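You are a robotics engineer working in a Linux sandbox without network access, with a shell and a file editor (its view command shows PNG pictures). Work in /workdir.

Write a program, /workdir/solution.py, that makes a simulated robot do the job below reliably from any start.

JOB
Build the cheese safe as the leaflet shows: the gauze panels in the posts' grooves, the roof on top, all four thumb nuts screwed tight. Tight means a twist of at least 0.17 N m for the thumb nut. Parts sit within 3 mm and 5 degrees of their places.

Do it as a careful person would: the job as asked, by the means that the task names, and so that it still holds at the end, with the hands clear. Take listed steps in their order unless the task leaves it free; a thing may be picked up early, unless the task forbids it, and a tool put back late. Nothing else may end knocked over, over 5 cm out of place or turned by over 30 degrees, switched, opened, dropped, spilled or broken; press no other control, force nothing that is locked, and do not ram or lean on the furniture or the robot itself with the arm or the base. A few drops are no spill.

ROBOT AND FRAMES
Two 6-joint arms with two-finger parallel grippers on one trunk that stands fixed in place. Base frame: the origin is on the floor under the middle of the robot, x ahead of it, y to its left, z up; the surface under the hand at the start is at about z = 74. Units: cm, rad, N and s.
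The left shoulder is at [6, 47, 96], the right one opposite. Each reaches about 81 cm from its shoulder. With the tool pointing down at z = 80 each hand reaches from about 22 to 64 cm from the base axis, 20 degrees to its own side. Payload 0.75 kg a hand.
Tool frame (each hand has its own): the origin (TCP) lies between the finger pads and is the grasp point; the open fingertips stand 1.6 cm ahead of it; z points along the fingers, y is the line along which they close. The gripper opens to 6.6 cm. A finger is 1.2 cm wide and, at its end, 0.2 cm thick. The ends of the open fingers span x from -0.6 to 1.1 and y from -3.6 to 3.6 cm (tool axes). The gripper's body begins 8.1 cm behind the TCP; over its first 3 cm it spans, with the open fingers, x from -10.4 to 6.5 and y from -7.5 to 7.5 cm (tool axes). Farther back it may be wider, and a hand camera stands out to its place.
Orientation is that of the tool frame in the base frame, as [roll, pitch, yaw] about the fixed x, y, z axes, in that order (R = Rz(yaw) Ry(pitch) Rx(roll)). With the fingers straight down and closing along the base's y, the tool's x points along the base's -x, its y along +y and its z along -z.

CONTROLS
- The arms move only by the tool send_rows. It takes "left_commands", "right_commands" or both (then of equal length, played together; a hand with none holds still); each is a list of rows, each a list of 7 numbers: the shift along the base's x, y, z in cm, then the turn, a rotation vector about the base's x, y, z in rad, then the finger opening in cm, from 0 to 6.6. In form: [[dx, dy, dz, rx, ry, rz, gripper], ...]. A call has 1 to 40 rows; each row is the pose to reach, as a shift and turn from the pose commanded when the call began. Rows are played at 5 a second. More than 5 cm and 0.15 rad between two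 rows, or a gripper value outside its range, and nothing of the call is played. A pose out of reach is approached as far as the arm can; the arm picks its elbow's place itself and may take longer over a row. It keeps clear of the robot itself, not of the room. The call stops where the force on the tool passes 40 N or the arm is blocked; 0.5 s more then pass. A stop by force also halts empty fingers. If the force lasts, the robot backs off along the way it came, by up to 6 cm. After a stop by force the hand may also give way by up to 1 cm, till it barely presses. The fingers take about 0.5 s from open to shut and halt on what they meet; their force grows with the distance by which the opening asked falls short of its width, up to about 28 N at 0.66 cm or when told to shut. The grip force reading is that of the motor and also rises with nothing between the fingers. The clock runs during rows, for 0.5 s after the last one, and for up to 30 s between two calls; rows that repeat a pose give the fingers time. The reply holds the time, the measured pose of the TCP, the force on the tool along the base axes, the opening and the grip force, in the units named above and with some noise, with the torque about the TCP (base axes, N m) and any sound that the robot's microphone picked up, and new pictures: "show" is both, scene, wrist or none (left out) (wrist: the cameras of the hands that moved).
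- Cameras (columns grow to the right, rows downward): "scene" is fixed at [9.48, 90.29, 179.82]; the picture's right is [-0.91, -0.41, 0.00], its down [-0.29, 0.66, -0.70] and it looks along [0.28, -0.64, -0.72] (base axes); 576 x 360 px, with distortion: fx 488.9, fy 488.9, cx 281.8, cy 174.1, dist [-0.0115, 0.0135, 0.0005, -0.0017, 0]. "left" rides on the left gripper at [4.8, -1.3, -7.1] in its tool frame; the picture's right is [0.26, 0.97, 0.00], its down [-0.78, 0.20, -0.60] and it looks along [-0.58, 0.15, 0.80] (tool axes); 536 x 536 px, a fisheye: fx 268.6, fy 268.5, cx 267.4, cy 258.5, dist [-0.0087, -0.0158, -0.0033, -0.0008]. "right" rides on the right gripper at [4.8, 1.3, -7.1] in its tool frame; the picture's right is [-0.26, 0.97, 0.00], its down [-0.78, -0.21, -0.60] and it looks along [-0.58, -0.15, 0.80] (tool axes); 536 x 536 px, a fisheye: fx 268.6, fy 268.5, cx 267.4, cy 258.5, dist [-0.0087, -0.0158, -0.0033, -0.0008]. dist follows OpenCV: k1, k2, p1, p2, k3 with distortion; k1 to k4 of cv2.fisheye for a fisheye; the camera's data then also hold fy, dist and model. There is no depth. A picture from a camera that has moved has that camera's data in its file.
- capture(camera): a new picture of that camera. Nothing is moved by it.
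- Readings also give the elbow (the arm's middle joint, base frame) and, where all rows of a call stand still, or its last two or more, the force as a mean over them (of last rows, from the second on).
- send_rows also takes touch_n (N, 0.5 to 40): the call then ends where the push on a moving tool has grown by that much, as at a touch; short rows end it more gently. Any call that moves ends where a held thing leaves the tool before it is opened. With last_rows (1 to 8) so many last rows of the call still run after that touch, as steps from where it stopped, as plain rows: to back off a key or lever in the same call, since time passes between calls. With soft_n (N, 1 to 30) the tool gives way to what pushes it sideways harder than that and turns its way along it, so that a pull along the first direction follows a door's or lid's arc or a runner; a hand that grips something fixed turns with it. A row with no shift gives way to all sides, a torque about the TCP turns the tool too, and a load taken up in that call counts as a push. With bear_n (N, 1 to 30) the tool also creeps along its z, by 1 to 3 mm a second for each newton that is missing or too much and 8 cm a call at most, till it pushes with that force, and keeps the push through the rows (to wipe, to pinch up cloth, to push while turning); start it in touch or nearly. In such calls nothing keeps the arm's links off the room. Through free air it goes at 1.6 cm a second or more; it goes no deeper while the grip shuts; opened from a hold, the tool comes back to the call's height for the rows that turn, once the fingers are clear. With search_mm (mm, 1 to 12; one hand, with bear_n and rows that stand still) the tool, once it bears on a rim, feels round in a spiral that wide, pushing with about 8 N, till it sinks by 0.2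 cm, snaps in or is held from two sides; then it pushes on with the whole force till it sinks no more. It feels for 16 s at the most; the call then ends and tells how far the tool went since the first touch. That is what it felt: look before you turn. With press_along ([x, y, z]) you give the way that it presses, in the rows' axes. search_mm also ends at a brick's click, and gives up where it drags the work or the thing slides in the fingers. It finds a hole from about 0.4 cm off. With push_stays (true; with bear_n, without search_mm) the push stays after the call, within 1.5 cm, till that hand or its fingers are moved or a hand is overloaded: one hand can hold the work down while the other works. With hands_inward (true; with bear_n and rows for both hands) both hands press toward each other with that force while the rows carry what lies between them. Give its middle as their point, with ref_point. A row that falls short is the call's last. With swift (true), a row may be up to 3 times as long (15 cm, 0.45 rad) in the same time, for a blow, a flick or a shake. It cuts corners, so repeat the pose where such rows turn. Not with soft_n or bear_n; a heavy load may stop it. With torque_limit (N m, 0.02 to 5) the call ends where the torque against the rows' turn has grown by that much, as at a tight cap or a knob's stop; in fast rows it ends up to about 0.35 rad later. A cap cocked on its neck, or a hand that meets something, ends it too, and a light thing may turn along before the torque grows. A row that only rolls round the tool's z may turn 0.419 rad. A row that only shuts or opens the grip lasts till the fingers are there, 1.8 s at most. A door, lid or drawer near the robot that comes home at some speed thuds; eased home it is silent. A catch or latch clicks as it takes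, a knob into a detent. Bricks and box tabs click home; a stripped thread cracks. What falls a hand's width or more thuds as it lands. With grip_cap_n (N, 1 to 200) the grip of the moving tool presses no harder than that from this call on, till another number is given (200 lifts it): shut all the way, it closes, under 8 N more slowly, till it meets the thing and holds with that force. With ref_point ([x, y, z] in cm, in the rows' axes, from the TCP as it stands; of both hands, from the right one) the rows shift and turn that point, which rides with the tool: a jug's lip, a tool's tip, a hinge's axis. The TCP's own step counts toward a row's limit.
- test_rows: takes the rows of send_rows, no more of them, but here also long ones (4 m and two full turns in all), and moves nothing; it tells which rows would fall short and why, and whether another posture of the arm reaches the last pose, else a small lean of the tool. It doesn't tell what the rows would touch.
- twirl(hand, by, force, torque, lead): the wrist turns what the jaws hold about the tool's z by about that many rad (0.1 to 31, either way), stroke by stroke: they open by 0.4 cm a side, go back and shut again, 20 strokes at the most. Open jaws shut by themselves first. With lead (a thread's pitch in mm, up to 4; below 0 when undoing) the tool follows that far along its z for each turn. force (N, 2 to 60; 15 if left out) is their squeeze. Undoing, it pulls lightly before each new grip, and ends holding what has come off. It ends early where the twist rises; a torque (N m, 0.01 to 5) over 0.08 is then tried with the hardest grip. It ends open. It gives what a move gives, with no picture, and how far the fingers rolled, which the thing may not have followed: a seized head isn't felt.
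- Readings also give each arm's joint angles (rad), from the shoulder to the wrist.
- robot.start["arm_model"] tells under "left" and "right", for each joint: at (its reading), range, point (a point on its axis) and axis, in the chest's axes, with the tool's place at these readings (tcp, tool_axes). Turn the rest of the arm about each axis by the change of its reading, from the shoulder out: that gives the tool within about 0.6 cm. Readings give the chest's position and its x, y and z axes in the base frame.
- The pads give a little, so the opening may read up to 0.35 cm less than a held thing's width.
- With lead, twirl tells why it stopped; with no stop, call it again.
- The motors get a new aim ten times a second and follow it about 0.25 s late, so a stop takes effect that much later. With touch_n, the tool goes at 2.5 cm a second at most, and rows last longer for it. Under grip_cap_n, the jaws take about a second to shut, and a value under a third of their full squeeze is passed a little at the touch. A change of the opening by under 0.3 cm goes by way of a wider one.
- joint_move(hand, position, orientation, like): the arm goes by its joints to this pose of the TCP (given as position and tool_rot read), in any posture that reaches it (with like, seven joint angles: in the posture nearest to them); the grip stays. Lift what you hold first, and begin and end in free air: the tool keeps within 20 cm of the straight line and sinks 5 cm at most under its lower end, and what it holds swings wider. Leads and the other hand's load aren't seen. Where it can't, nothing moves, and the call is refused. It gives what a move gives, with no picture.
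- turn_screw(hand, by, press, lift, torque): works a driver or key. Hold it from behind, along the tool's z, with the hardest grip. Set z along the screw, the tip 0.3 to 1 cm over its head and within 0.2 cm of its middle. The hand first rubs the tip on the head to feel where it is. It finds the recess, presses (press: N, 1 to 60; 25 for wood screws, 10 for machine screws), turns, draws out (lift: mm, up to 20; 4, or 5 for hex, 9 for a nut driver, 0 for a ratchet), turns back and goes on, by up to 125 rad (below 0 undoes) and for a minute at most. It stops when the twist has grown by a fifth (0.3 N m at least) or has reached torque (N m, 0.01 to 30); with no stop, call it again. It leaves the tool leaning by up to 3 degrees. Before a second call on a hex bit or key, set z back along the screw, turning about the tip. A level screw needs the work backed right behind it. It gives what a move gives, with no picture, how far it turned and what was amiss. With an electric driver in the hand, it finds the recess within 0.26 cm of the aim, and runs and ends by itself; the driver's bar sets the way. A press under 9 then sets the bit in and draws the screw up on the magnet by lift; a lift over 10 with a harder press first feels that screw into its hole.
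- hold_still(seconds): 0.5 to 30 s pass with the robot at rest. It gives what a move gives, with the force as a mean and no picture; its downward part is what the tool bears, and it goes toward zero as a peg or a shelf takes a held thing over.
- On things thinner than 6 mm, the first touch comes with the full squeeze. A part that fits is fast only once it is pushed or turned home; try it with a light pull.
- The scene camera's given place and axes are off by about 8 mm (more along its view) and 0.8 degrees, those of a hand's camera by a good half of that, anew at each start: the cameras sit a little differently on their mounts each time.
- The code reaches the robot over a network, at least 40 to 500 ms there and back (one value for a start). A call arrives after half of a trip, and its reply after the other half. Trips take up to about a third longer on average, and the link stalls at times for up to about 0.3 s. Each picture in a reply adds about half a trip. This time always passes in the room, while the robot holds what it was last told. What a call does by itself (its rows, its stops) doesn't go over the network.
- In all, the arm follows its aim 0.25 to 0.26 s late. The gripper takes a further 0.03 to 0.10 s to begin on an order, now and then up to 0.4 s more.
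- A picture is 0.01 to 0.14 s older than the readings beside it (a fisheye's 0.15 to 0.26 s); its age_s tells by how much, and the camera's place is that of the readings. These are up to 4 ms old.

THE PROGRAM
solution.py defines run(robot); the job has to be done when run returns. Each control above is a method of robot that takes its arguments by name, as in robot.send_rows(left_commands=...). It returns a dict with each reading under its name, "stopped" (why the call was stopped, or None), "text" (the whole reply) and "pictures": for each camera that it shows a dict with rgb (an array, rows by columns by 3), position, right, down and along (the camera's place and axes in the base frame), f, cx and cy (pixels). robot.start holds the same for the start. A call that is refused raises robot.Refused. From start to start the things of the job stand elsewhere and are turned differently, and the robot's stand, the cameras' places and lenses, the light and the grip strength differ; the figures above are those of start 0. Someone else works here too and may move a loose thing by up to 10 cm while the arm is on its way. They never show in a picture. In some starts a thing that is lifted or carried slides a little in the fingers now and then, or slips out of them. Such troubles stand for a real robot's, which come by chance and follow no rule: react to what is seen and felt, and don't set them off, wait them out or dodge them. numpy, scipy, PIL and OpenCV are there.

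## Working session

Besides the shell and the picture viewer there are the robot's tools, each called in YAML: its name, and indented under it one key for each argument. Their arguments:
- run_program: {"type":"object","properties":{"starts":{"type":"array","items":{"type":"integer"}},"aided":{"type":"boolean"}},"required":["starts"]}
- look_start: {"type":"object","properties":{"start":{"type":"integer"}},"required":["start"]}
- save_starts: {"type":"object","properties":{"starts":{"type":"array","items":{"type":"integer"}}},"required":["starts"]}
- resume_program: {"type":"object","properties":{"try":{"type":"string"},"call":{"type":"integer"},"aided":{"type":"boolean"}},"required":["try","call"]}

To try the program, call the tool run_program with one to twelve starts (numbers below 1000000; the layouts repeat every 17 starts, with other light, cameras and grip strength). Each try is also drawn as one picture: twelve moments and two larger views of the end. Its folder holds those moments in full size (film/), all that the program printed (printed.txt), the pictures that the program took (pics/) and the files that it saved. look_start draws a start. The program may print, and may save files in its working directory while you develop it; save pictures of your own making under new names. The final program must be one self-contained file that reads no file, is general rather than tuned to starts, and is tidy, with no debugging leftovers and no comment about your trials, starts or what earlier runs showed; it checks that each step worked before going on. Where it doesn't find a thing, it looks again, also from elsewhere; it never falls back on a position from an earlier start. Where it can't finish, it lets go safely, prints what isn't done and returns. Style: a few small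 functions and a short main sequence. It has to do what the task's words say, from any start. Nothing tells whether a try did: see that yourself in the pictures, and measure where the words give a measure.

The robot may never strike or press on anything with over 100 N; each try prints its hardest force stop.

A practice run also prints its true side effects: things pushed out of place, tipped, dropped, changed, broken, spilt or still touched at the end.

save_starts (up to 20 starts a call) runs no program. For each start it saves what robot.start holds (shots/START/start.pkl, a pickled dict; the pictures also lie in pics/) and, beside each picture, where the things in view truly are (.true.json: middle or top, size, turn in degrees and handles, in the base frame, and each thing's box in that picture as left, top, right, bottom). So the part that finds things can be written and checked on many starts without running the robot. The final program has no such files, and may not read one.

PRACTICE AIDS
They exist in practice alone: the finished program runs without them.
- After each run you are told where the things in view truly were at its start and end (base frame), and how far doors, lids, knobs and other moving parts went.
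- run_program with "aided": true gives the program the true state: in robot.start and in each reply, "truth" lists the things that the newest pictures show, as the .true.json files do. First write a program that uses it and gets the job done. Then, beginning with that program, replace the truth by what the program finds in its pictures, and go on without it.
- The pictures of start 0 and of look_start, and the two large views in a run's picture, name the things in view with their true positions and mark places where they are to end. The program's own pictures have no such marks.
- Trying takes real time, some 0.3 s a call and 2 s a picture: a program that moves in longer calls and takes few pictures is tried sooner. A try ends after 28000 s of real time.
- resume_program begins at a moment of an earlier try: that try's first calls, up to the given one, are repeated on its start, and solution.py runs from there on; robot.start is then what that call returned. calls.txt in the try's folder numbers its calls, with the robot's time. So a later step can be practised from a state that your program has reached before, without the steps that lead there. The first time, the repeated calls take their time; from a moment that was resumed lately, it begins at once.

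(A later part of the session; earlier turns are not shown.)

```bash
cd /workdir && wc -l dev/{kin,shapes,vis,find,arm,bench,job,devhead}.py && cat build.sh ts.sh tr.sh
```

```text
  103 dev/kin.py
   71 dev/shapes.py
  292 dev/vis.py
  129 dev/find.py
  167 dev/arm.py
  161 dev/bench.py
  519 dev/job.py
   77 dev/devhead.py
 1519 total
#!/bin/bash
# ./build.sh [extra files]  -> dev build of solution.py
cd /workdir/dev; for f in kin.py shapes.py vis.py find.py arm.py bench.py job.py devhead.py "$@"; do cat $f; echo; done > ../solution.py; python3 -m py_compile ../solution.py
# summary of a run: only unusual things
python3 - "$@" <<'P'
import sys,re,glob
for run in sys.argv[1:]:
  for d in sorted(glob.glob('/workdir/runs/%s*'%run)):
    L=[l.rstrip() for l in open(d+'/trace.txt')]; print('==',d[14:],L[-1].split()[:2]); out=[]; n=0; tq=[]
    for l in L:
        w=l.split(); c=w[0]
        if len(w)<3: continue
        if w[2]=='route':
            if out: out[-1]+='x%d'%n
            out.append('%s %s%s%d%s'%(c,w[3][:2],w[5][0].upper(),float(w[7]),'' if w[-1]=='True' else '*')); n=0
        elif w[2]=='at': n+=1
        elif w[2]=='post' and w[3]=='lean': out[-1]+='(%s)'%w[4]
        elif w[2]=='placed' and float(w[-2])<0.35: out[-1]+='[placed %s]'%w[-2]
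        elif w[2]=='stroke' and float(w[5])>0.17: tq.append(w[5][1:])
        elif w[2]=='regrip' and tq: tq.append('|')
        elif w[2]=='TWIST': print('  ',c,'TWIST',w[-1][:5],' '.join(tq)); tq=[]
        elif w[2] in('STOP','SOUND','SLIPPED','slid','site') or w[2]=='search' and int(c[1:])>12: print('  ',re.sub(' +',' ',l)[:150])
        elif w[2]=='view' and 'LOST' in l and re.search(r'LOST\([^)]*/\d\d',l): print('  ',c,'LOST',re.findall(r'LOST\(([^)]*/\d\d[^)]*)',l)[0][:90])
    print('  ','; '.join(out)+'x%d'%n)
P
# compact trace: tr.sh RUN [pattern]
grep -v '  view\|STATE\| stroke \| regrip ' runs/$1*/trace.txt | sed -E 's/ +/ /g; s/np.float64//g' | grep -E "${2:-.}" | cut -c1-170
```

```bash
cd /workdir && cat dev/job.py
```

```text
# ---------------------------------------------------------------- choosing grips

def obstacles(bench, place, *but):
    """Points on the edges of the things round a place."""
    eye = place + (0, 0, 100)
    points = np.concatenate([np.r_[b.outline(eye, 0.02)[0], apply(b.T, b.points)] for b in bench.things(*but)])
    return points[np.linalg.norm(points - place, axis=1) < 24]


def clearance(T, opening, points):
    """About how near the hand at T comes to the points."""
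    x, y, z = apply(inv(T), points).T
    body = np.max([np.abs(x + 1.95) - 8.45, np.abs(y) - 7.5, z + 8.1], 0)
    camera = np.max([np.abs(x - 5) - 2, np.abs(y) - 3.5, z + 5.8], 0)
    fingers = np.max([np.abs(x - 0.2) - 1.1 + 0.3 * z, np.abs(y) - opening / 2 - 0.9 + 0.45 * z, z - 1.6], 0)
    return np.min([body, camera, fingers + 0.5], initial=9)


def effort(arm, T, lift, opening, points):
    """The cost of working at T and of lifting straight up from there; over 100 where it cannot be done."""
    cost = arm.strain(T)
    if cost < 100:
        room = clearance(T, opening, points)
        cost += arm.strain(raised(T, lift)) + 20 * (1 + T[2, 2]) + 100 * (room < 0.3) + 10 * max(0, 1.5 - room)
    return cost


def ways_to_hold(bench, part, T, depth, more=np.zeros((0, 3))):
    """For each arm and grip, the least effort of handling the part at T, and the turn of the part that gives it."""
    points = np.r_[obstacles(bench, T[:3, 3], part), more]
    turns = [pose(R=rot_z(2 * PI * k / part.turns)) for k in range(part.turns)]
    costs = np.array([[[effort(arm, T @ turn @ grip, depth + 1, part.opening, points) for turn in turns]
                       for grip in part.grips] for arm in bench.arms])
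    return costs.min(2), np.array(turns)[costs.argmin(2)]


def route(bench, part, goals, stages=(), upright=False):
    """The cheapest way to a goal, with a new grip at a stage where needed: its cost, and the first leg's
    arm, grip on the part, seat, and grip on the seat."""
    def ways(seat):
        return ways_to_hold(bench, part, seat.T, seat.depth)

    here, turn = ways_to_hold(bench, part, part.T, part.seat.depth)
    legs = [(seat, *ways(seat)) for seat in goals]
    for _, costs, _ in legs if upright else ():
        costs[:, 1:] += 100
    if min((here + costs).min() for _, costs, _ in legs) > 25:
        last = np.min([costs for _, costs, _ in legs], 0)
        legs += [(seat, costs + 15 + (costs + last).min(), turns) for seat in stages for costs, turns in [ways(seat)]]
    seat, costs, turns = min(legs, key=lambda leg: (here + leg[1]).min())
    a, g = np.unravel_index((here + costs).argmin(), here.shape)
    return (here + costs).min(), bench.arms[a], turn[a, g] @ part.grips[g], seat, turns[a, g] @ inv(turn[a, g])


# ---------------------------------------------------------------- picking and putting

# A panel's shift along its side, how far its first and its second end are outside their grooves, and its height.
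LATCHING = ((-0.95, 0.3, 2.2, 1.5), (-0.95, 0.3, 2.2, -0.8), (0, 0.3, 2.1, -0.8), (0, -0.35, 1.9, -0.8), (1.0, 0.1, 1.9, -0.8),
            (1.0, 0, 0.3, -0.8), (0, 0, 0.3, -0.8), (0, -0.1, -0.4, -0.8), (0, 0.35, 0.35, -1.0), (0, 0, 0, -2.5))
RETRIES = ((0, 0), (0, 0), (0, 0.1), (0, -0.1), (0.1, 0), (-0.1, 0), (0, 0), (0.1, 0.17), (-0.1, -0.17), (0, 0))


def approach(bench, arm, body, grip, opening):
    """Hover over a grip and look. True if the body shows there; else it is looked for and False returned."""
    before = body.T
    bench.travel(arm, arm.column(body.T @ grip, (body.T @ grip)[2, 3] + 5)[-1], opening=opening, look=True)
    if body.root in bench.look(arm, body)[1]:
        return np.linalg.norm((body.T @ grip - before @ grip)[:3, 3]) < 2.0
    bench.travel(arm, arm.column(body.T @ grip, bench.top() + 14)[-1], look=True)
    if body.root not in bench.look(arm, body)[1]:
        body.root.found = False
        bench.survey()
    if not body.root.found:
        raise Failure('the %s is lost' % body.root.name)
    return False


def pick(bench, arm, part, grip):
    """Grip a part. False if it is not in the fingers then."""
    if not approach(bench, arm, part, grip, part.opening):
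        return False
    arm.move(*arm.line(part.T @ grip), speed=0.5)
    arm.grip(0)
    note('say', 'pick', part.name, arm.hand, untwist(inv(part.T @ grip) @ arm.tool.T), arm.gap)  # DEV
    part.root.doubt(NUDGED)
    if abs(arm.gap - part.width) > 0.25:
        arm.grip(part.opening)
        return False
    shift = untwist(inv(arm.tool.T) @ part.T @ grip) * (1, 0, 1, 0, 1, 0)
    part.seat = Seat(part.parent, part.state, part.seat.depth)
    part.put(arm.tool.T @ twist(shift) @ inv(grip), arm.tool, sigmas(0.15, 0.1, 0.02, 0.03))
    arm.held = part
    lift = part.seat.depth + 1
    arm.move(*arm.line(raised(arm.tool.T, lift)), speed=0.4)
    return True


def entry(bench, part, seat):
    """Poses in the seat's frame that lead a part in. A panel sinks between the posts at a slant; then each end in turn
    tips its post back a little and sweeps across it, so that the groove drops over the edge."""
    if seat not in bench.grooves:
        return [pose((0, 0, seat.depth + z)) for z in (1.6, 0.7, -0.9 if seat.depth else -0.15)]
    return [pose((x, -(first + second) / 2, seat.depth + z), rot_z((second - first) / np.ptp(part.points[:, 0])))
            for x, first, second, z in LATCHING]


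def post_lean(bench, arm, groove):
    """How far the tops of the posts beside a panel are out of place, as the other hand sees them."""
    posts = sorted(bench.posts, key=lambda post: abs(flat(post.T) - flat(groove.T)))[:2]
    for post in posts:
        post.doubt(sigmas(0, 0, 0.05, 0.02))
    bench.look(bench.watch(arm, groove.T[:3, 3]), bench.base)
    lean = max(np.hypot(*apply(inv(post.seat.T) @ post.T, (0, 0, POST_HEIGHT))[:2]) for post in posts)
    note('say', 'post lean', lean, ['%.2f/%d' % (p.score, p.count) for p in posts])  # DEV
    for post in posts:
        post.put(post.seat.T, bench.base, SEATED)
    return lean


def lower(bench, arm, seat, turn):
    """Line the held part up over its seat, see that it enters, and push it home."""
    part, steps = arm.held, entry(bench, arm.held, seat)

    def goal(step):
        return seat.T @ step @ turn @ inv(part.state)

    def miss():
        return abs(flat(part.T) - flat(seat.T))

    def observe(slid, turned):
        part.loosen(slid, turned)
        bench.look(arm, seat.parent)
        if part is bench.roof:
            bench.look(bench.watch(arm, seat.T[:3, 3]), seat.parent)
        note('say', 'at', part.name, untwist(inv(seat.T) @ part.T @ inv(turn)), part.height(seat), 'in hand', inv(part.state)[:3, 3], 'lean %.0f' % np.degrees(np.arccos(-part.state[2, 2])), '%.2f' % part.score, arm.gap, arm.reply[arm.hand + '_contact_force'])  # DEV

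    def sinks(path, speed, halts=False):
        arm.move(*map(goal, path), speed=speed, free=False, look=True, halts=halts)
        observe(0.05, 0.06)
        return part.height(seat) < max(path[-1][2, 3] + 0.55, 0.35) and miss() < (0.22 if seat in bench.studs else 1)

    def enters(shift, doubt):
        if seat in bench.grooves:
            return sinks([shift @ step for step in steps], 0.4, True) and post_lean(bench, arm, seat) < doubt
        return sinks([shift @ step for step in steps], 0.15)

    for attempt, (x, y) in enumerate(RETRIES):
        if miss() > 3:
            bench.travel(arm, arm.nearest(goal(steps[0]), REACH - 0.5), look=True)
        else:
            arm.move(raised(arm.tool.T, (seat.T @ steps[0] - part.T)[2, 3]), goal(steps[0]), speed=0.5, look=True, halts=True)
        observe(0.25, 0.04)
        if miss() < 3 and enters(pose((x, y, 0)), 0.27 + 0.08 * attempt):
            if not seat.depth or sinks([pose((0, 0, z)) for z in np.linspace(steps[-1][2, 3], -0.35, 5)[1:]], 0.35):
                return
        if seat.parent:
            seat.parent.root.doubt(NUDGED)
    raise Failure('the %s does not go into its place' % part.name)


def release(bench, arm, seat, turn):
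    """Let go of the held part in its seat, rise, and see that it is there."""
    part, arm.held = arm.held, None
    arm.grip(part.opening)
    part.put(seat.T @ turn, seat.parent, SEATED if seat.depth else sigmas(0.12, 0.02, 0.001, 0))
    part.seat = seat
    part.root.doubt(NUDGED)
    for rise in (6, 6):
        arm.move(*arm.column(arm.tool.T, arm.tool.T[2, 3] + rise), speed=0.6, look=True)
        bench.look(arm, part)
        note('say', 'placed', untwist(inv(seat.T @ turn) @ part.T), part.score, part.count)  # DEV
        if part.score > 0.17:
            return
    raise Slipped('the %s is not where it was put' % part.name)


def retrieve(bench, arm, part, seats):
    """Find a part that has fallen: at one of the seats, or lying about."""
    part.lose()
    near = [seat for seat in seats if abs(flat(seat.T) - flat(part.T)) < 4]
    bench.travel(arm, arm.column(arm.tool.T, bench.top() + 12)[-1], opening=OPEN, look=True)
    view = bench.look(arm)[0]
    for seat in near:
        part.put(raised(seat.T, min(seat.depth / 2, 0.8)), seat.parent, sigmas(0.5, 0.7, 0.05, 0.06) if seat.depth else ASTRAY)
        if lock(view, [part], 0.45):
            part.seat = seat
            return
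        part.lose()
    bench.scan(arm)
    bench.survey()
    if not part.found:
        raise Failure('the %s fell and cannot be found' % part.name)


def bring(bench, part, goals, stages=(), upright=False, finish=release):
    """Move a part to one of the goals, and finish there."""
    for _ in range(9):
        cost, arm, grip, seat, turn = route(bench, part, goals, stages, upright)
        note('say', 'route', part.name, cost, arm.hand, 'lean', np.degrees(np.arccos(-grip[2, 2])), seat.T[:3, 3], seat in goals)  # DEV
        if cost > 100:
            raise Failure('the %s cannot be reached' % part.name)
        try:
            if pick(bench, arm, part, grip):
                lower(bench, arm, seat, turn)
                if seat in goals:
                    return finish(bench, arm, seat, turn)
                release(bench, arm, seat, turn)
        except Slipped:
            note('say', 'SLIPPED')  # DEV
            retrieve(bench, arm, part, (part.seat, Seat(seat.parent, seat.state @ turn, seat.depth)))
    raise Failure('the %s could not be moved' % part.name)


# ---------------------------------------------------------------- sliding the base to where the arms can build on it

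WALL_OPENING = 2.5


def cells(places):
    """The map's cells at places given as x + iy."""
    return tuple(np.clip(np.round((part - GRID[0, 0, k]) / CELL).astype(int), 0, GRID.shape[k] - 1)
                 for k, part in enumerate((places.real, places.imag)))


def room_round(bodies):
    """For each cell, about how far it is from the bodies."""
    points = np.dstack([GRID, np.full(GRID.shape[:2], TABLE_Z + 0.4)])
    return np.min([b.gap(points) for b in bodies], 0)


def front_edge(bench):
    """Where the table begins, but never close to the robot's stand."""
    x, band = GRID[:, 0, 0], bench.bare[:, np.abs(GRID[0, :, 1] - 5) < 35]
    beyond = (x < 40) & (8 * (band > 0).sum(1) < (band < 0).sum(1))
    return np.max(x[beyond] + CELL, initial=21)


def overreach(hand, place, z, along=0, lean=0.0):
    """The cost of the stretch for work at a place, with the tool leaning either way along a line."""
    radius = np.min([abs(place + s * along * HAND * np.sin(lean) - complex(*shoulder(hand)[:2])) for s in (-1, 1)], 0)
    stretch = np.hypot(radius, z + HAND * np.cos(lean) - shoulder(hand)[2])
    return np.maximum(stretch - 55, 0) ** 2 + 30 * np.maximum(stretch - 58, 0) ** 2


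def from_base(points, place, turn):
    """How far points lie from the base if it stands at that place and turn."""
    p = (points - place) / turn
    return np.hypot(np.maximum(abs(p.real) - 10.7, 0), np.maximum(abs(p.imag) - 8.7, 0))


def choose_site(bench):
    """The best pose for the base that it can be slid to, what is gained by that, and the nuts that are in the way."""
    start, yaw = flat(bench.base.T), heading(bench.base.T)
    x, y, angle = np.reshape(np.meshgrid(np.arange(-24, 9), np.arange(-15, 25), np.radians(np.arange(-90, 91, 10))), (3, -1, 1))
    place, turn = start + x + 1j * y, np.exp(1j * (yaw + angle))
    corners = CORNERS @ (1, 1j)
    sides = np.roll(corners, -1) - corners
    studs = np.min([overreach(hand, place + turn * corners, 90.5) for hand in SIDE], 0)
    panels = overreach('left', place + turn * (corners + sides / 2), 96.5, turn * sides / abs(sides), 0.2)
    roof = np.min([overreach('right', place, 91.5, turn, lean) + 25 * lean for lean in (0.35, 0.52, 0.7)], 0)
    inside = (place + turn * corners).real.min(1) - front_edge(bench)
    cost = (studs + panels).sum(1) + roof[:, 0] + np.maximum(3.5 - inside, 0) ** 2 / 2 + 30 * np.maximum(0.5 - inside, 0) ** 2
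    cost += 0.05 * np.hypot(x, y)[:, 0] + abs(angle[:, 0])
    rim = (corners[:, None] + sides[:, None] * np.arange(8) / 8).ravel()
    rim = rim.real * 10.7 / 8.5 + 1j * rim.imag * 8.7 / 6.5
    room, outer = room_round(bench.large[1:]), (start + np.exp(1j * yaw) * rim).real.max()
    nuts = [nut for nut in bench.nuts if nut.found]
    in_way = np.zeros((len(place), len(nuts)), bool)
    for share in (0.3, 0.5, 0.7, 0.85, 1):
        at, by = start + share * (place - start), np.exp(1j * (yaw + share ** 2 * angle))
        least = room[cells(at + by * rim)].min(1)
        cost += 4 * np.maximum(1 + share - least, 0) ** 2 + 150 * (least < 0.1) + np.maximum((at + by * rim).real.max(1) - outer, 0) ** 2
        in_way |= from_base(np.array([flat(nut.T) for nut in nuts]), at, by) < (2 if share < 1 else 4.5)
    best = (cost + 6 * in_way.sum(1)).argmin()
    stay = (abs(x) + abs(y) + abs(angle)).argmin()
    note('say', 'site', place[best], np.degrees(yaw + angle[best]), cost[best], cost[stay], 'edge', front_edge(bench), studs[best], panels[best])  # DEV
    site = pose((place[best, 0].real, place[best, 0].imag, bench.base.T[2, 3]), rot_z(yaw + angle[best, 0]))
    return site, cost[stay] - cost[best], [nut for nut, near in zip(nuts, in_way[best]) if near]


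def free_spots(bench, near, site, count=15):
    """Seats on bare table, clear of the things and of the base's site, nearest first."""
    places = GRID @ (1, 1j)
    free = cv2.erode((bench.bare > 0).astype(np.uint8), np.ones((13, 13))) & (room_round(bench.large) > 5) & (room_round(bench.nuts) > 5)
    free &= (from_base(places, flat(site), np.exp(1j * heading(site))) > 11) & (places.real > front_edge(bench) + 6)
    spots = sorted(places[::10, ::10][free[::10, ::10] > 0], key=lambda p: abs(p - flat(near.T)))
    return [Seat(None, pose((p.real, p.imag, TABLE_Z))) for p in spots[:count]]


def on_way(start, end, share):
    """A pose on the base's way: it moves off first and turns later."""
    return pose(start[:3, 3] + share * (end - start)[:3, 3], rot_z(heading(start) + share ** 2 * heading(end @ inv(start))))


def wall_grip(bench, site):
    """The arm and the grip on the thin wall beside a socket that get the base farthest on its way, and how far."""
    shares, options = np.linspace(0, 1, 5), []
    stops, points = [on_way(bench.base.T, site, share) for share in shares], obstacles(bench, bench.base.T[:3, 3], bench.base)
    for corner, out in ((corner, np.sign(corner) * axis) for corner in CORNERS for axis in np.eye(2)):
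        for grip in grips(0, np.degrees(np.arctan2(out[1], out[0])) + np.array([-90, 90]), (0, 10), back=0.26, up=0.77):
            grip = pose(np.r_[corner + 1.52 * out, 0]) @ grip
            for arm in bench.arms:
                costs = np.maximum.accumulate([effort(arm, T @ grip, 1.5, WALL_OPENING, points) for T in stops])[1:]
                costs += 100 * np.cumsum(np.abs(np.diff([arm.angles(T @ grip)[5] for T in stops])) > 2)
                options += [(cost + 80 * (1 - share), arm, grip, T) for cost, share, T in zip(costs, shares[1:], stops[1:])]
    cost, arm, grip, end = min(options, key=lambda option: option[0])
    note('say', 'slide', cost, np.linalg.norm(end - site), arm.hand, grip[:3, 3])  # DEV
    if cost > 100:
        raise Failure('the base cannot be reached')
    return arm, grip, end


def slide(bench, site):
    """Pinch the base at a socket and slide it toward the site."""
    base = bench.base
    arm, grip, end = wall_grip(bench, site)
    if not approach(bench, arm, base, grip, WALL_OPENING):
        return
    arm.move(*arm.line(raised(base.T @ grip, 1.5)), base.T @ grip, speed=0.3, free=False)
    note('say', 'in', untwist(inv(base.T @ grip) @ arm.tool.T))  # DEV
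    if (arm.tool.T - base.T @ grip)[2, 3] < 0.35:
        arm.grip(0)
        goal = raised(arm.tool.T, 0.15)
        for _ in range(3):
            start, hold = base.T, inv(base.T) @ arm.tool.T
            poses = [on_way(start, end, share) @ inv(start) @ goal for share in np.linspace(0.1, 1, 10)]
            if np.linalg.norm(untwist(inv(start) @ end) * (1, 1, 0, 0, 0, 10)) < 0.7 or arm.strain(poses[-1]) > 100:
                break
            goal = poses[-1]
            arm.move(*poses, speed=0.5, free=False, look=True)
            T = arm.tool.T @ inv(hold)
            base.put(pose(np.r_[T[:2, 3], start[2, 3]], rot_z(heading(T))), None, ASTRAY)
            bench.look(arm, base)
            note('say', 'slid', untwist(inv(end) @ T), untwist(inv(end) @ base.T), arm.gap, arm.reply[arm.hand + '_contact_force'])  # DEV
        arm.ease()
        arm.grip(WALL_OPENING)
        base.doubt(ASTRAY)
    arm.move(*arm.line(raised(arm.tool.T, 1.5)), *arm.column(raised(arm.tool.T, 1.5), bench.top() + 8), speed=0.6, look=True)
    bench.look(arm, base)


def hemmed_in(bench, nut, site):
    """Whether the finished safe would keep the hands from a nut."""
    safe = apply(site, np.mgrid[-10.7:10.7:12j, -8.7:8.7:10j, 0:11:7j].reshape(3, -1).T)
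    return ways_to_hold(bench, nut, nut.T, 0, safe)[0].min() > ways_to_hold(bench, nut, nut.T, 0)[0].min() + 30


def place_base(bench):
    """Slide the base within reach if it is not, and take the nuts out of its way."""
    if len(bench.vacant(bench.sockets)) < 4:  # DEV
        return  # DEV
    for _ in range(10):
        site, gain, in_way = choose_site(bench)
        if gain <= 4:
            site, in_way = bench.base.T, []
        in_way += [nut for nut in bench.nuts if nut.found and hemmed_in(bench, nut, site)]
        if in_way:
            bring(bench, in_way[0], free_spots(bench, in_way[0], site))
        elif gain > 4:
            slide(bench, site)
        else:
            return
    raise Failure('the base could not be brought within reach')


# ---------------------------------------------------------------- the leaflet's steps

ROLL, FREE_RUN, PITCH, OFF_CENTRE = 2.85, 32.7, 0.1, pose((-0.15, 0, 0))
TIGHT, WRIST_FRICTION, SEATING, FULL_TWIST = 0.17, 0.12, 0.2, 0.41


def find_parts(bench):
    bench.survey(6)
    if any(not body.found for body in bench.large):
        raise Failure('some things are not to be seen: ' + ', '.join(body.name for body in bench.missing()))


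def set_posts(bench):
    for socket in bench.vacant(bench.sockets):
        stages = [Seat(bench.base, s.state @ pose(R=rot_z(k * PI / 2)), s.depth)
                  for s in bench.vacant(bench.sockets) if s is not socket for k in range(4)]
        post = min((p for p in bench.posts if p.seat not in bench.sockets), key=lambda p: route(bench, p, [socket], stages[-4:])[0])
        bring(bench, post, [socket], stages)
        note('state', bench)  # DEV


def set_panels(bench):
    for groove in bench.vacant(bench.grooves):
        long = abs(groove.state[1, 3]) > 1
        bring(bench, next(p for p in bench.panels if p.seat not in bench.grooves and (p.points.max(0)[0] > 7) == long), [groove])
        note('state', bench)  # DEV


def set_roof(bench):
    if bench.vacant([bench.crown]):
        bring(bench, bench.roof, [bench.crown])


def rolled(start, angle):
    """Commands that only roll the hand, clockwise as seen from above for a positive angle."""
    return [start @ pose(R=rot_z(a)) for a in np.linspace(0, angle, int(abs(angle) / 0.41) + 2)]


def stroke(arm, nut, angle):
    """Turn the gripped nut on, with a light push if it is far, and give the torque that this takes at the end."""
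    before = arm.roll
    aims = rolled(raised(arm.neutral(), -0.25), angle) if angle > 0.4 else [arm.aim @ pose(R=rot_z(angle))] * 2
    arm.send(aims)
    nut.turned += arm.roll - before
    note('nut', 'stroke %.2f' % nut.turned, arm, nut)  # DEV
    return arm.reply[arm.hand + '_wrist_torque'][2]


def regrip(arm, nut, T, roll):
    """Open, come back to the pose T with the hand at another roll, and shut with the nut toward the middle of the pads."""
    q = np.r_[arm.angles(T)[:5], arm.joints.q[5]]
    aims = [arm.aim] * 2 + rolled(fk(arm.hand, q + np.mean(arm.play(q), 0)), roll - arm.roll)
    aims += [aims[-1] @ OFF_CENTRE] * 2
    arm.send(aims, [nut.opening] * (len(aims) - 1) + [0])
    note('nut', 'regrip', arm, nut)  # DEV


def turn_on(arm, nut):
    """Turn the nut as far as one grip goes: fast while it must run free, then step by step. Gives the torque it bore."""
    torques, borne = [0.0], 0.0
    while borne < FULL_TWIST and arm.roll < ROLL - 0.15 and len(torques) < 40:
        if torques[-1] < borne - 0.07 > 0.15 or sum(t > SEATING for t in torques) > 9 or abs(arm.gap - nut.width) > 0.3:
            break
        angle = 0.07 if max(torques) > SEATING else max(min(FREE_RUN - nut.turned, ROLL - arm.roll), 0.15)
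        torques.append(stroke(arm, nut, angle))
        borne = max(borne, np.mean(torques[-2:]))
    return borne


def screw_down(arm, nut, T):
    """Screw a nut down till it bears well over the twist asked for. Where the pads slip on its knurls, they grip
    anew a little farther on. False if the grip is lost or the nut does not seat."""
    level, seated = T[2, 3], []
    for _ in range(14):
        borne = turn_on(arm, nut)
        seated += [borne] if borne > SEATING else []
        if borne >= FULL_TWIST or len(seated) == 4 or abs(arm.gap - nut.width) > 0.3:
            break
        regrip(arm, nut, T, arm.roll + 0.3 if borne > SEATING and arm.roll < ROLL - 1 else -ROLL)
        T = raised(T, 0.6 * (level - arm.tool.T[2, 3]))
    note('say', 'TWIST', seated, nut.turned)  # DEV
    return max(seated, default=0) > TIGHT + WRIST_FRICTION


def start_nut(bench, arm, seat, turn):
    """Turn the nut that has been set on its stud into the thread."""
    arm.held.turned = 0.0
    stroke(arm, arm.held, ROLL - arm.roll)
    release(bench, arm, seat, raised(turn, -0.1))


def tighten(bench, nut):
    for _ in range(4):
        costs, turns = ways_to_hold(bench, nut, nut.T, 0)
        a = costs[:, 0].argmin()
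        arm, grip = bench.arms[a], turns[a, 0] @ nut.grips[0]
        if approach(bench, arm, nut, grip, nut.opening):
            T = pose(np.r_[nut.T[:2, 3], bench.crown.T[2, 3] + ROOF_THICKNESS + 1.9], (nut.T @ grip)[:3, :3])
            arm.move(*arm.line(T @ OFF_CENTRE), speed=0.5)
            arm.grip(0)
            tight = screw_down(arm, nut, T)
            note('after', bench, arm, nut)  # DEV
            arm.held = nut
            release(bench, arm, nut.seat, pose((0, 0, max(-0.05 - nut.turned * PITCH / 2 / PI, ROOF_THICKNESS - STUD_HEIGHT))))
            if tight:
                return
    raise Failure('a thumb nut does not come tight')


def start_nuts(bench):
    bench.survey()
    if bench.missing():
        raise Failure('a thumb nut is not to be seen')
    stages = [Seat(bench.roof, pose((x, y, ROOF_THICKNESS))) for x in (-3.5, 3.5) for y in (-5.5, 5.5)]
    for stud in bench.vacant(bench.studs):
        nut = min((n for n in bench.nuts if n.seat not in bench.studs), key=lambda n: abs(flat(n.T) - flat(stud.T)))
        bring(bench, nut, [stud], stages, upright=True, finish=start_nut)
        note('state', bench)  # DEV


def tighten_nuts(bench):
    for k in (0, 2, 1, 3):
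        tighten(bench, next(nut for nut in bench.nuts if nut.seat is bench.studs[k]))


def let_go(bench):
    """Put back what a hand still holds, or else set it down where it is, and take both hands away."""
    for arm in sorted(bench.arms, key=lambda arm: not arm.held):
        try:
            if arm.held:
                lower(bench, arm, arm.held.seat, np.eye(4))
        except Failure:
            if arm.held:
                arm.move(*arm.line(raised(arm.tool.T, TABLE_Z - arm.held.T[2, 3])), speed=0.3, free=False, touch_n=15)
        if arm.held or arm.opening < 2:
            arm.held = None
            arm.grip(4)
        bench.park(arm)


def main(robot):
    bench = Bench(robot)
    steps = [('finding the parts', find_parts), ('placing the base', place_base), ('the posts', set_posts), ('the panels', set_panels),
             ('the roof', set_roof), ('starting the nuts', start_nuts), ('tightening the nuts', tighten_nuts)]
    if note('resume', bench):  # DEV
        steps.pop(0)  # DEV
    try:
        while steps:
            steps[0][1](bench)
            steps.pop(0)
            note('state', bench)  # DEV
    except (Failure, robot.Refused) as reason:
        print('Stopped, as %s. Not done: %s.' % (reason, ', '.join(name for name, _ in steps)))
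    let_go(bench)
```

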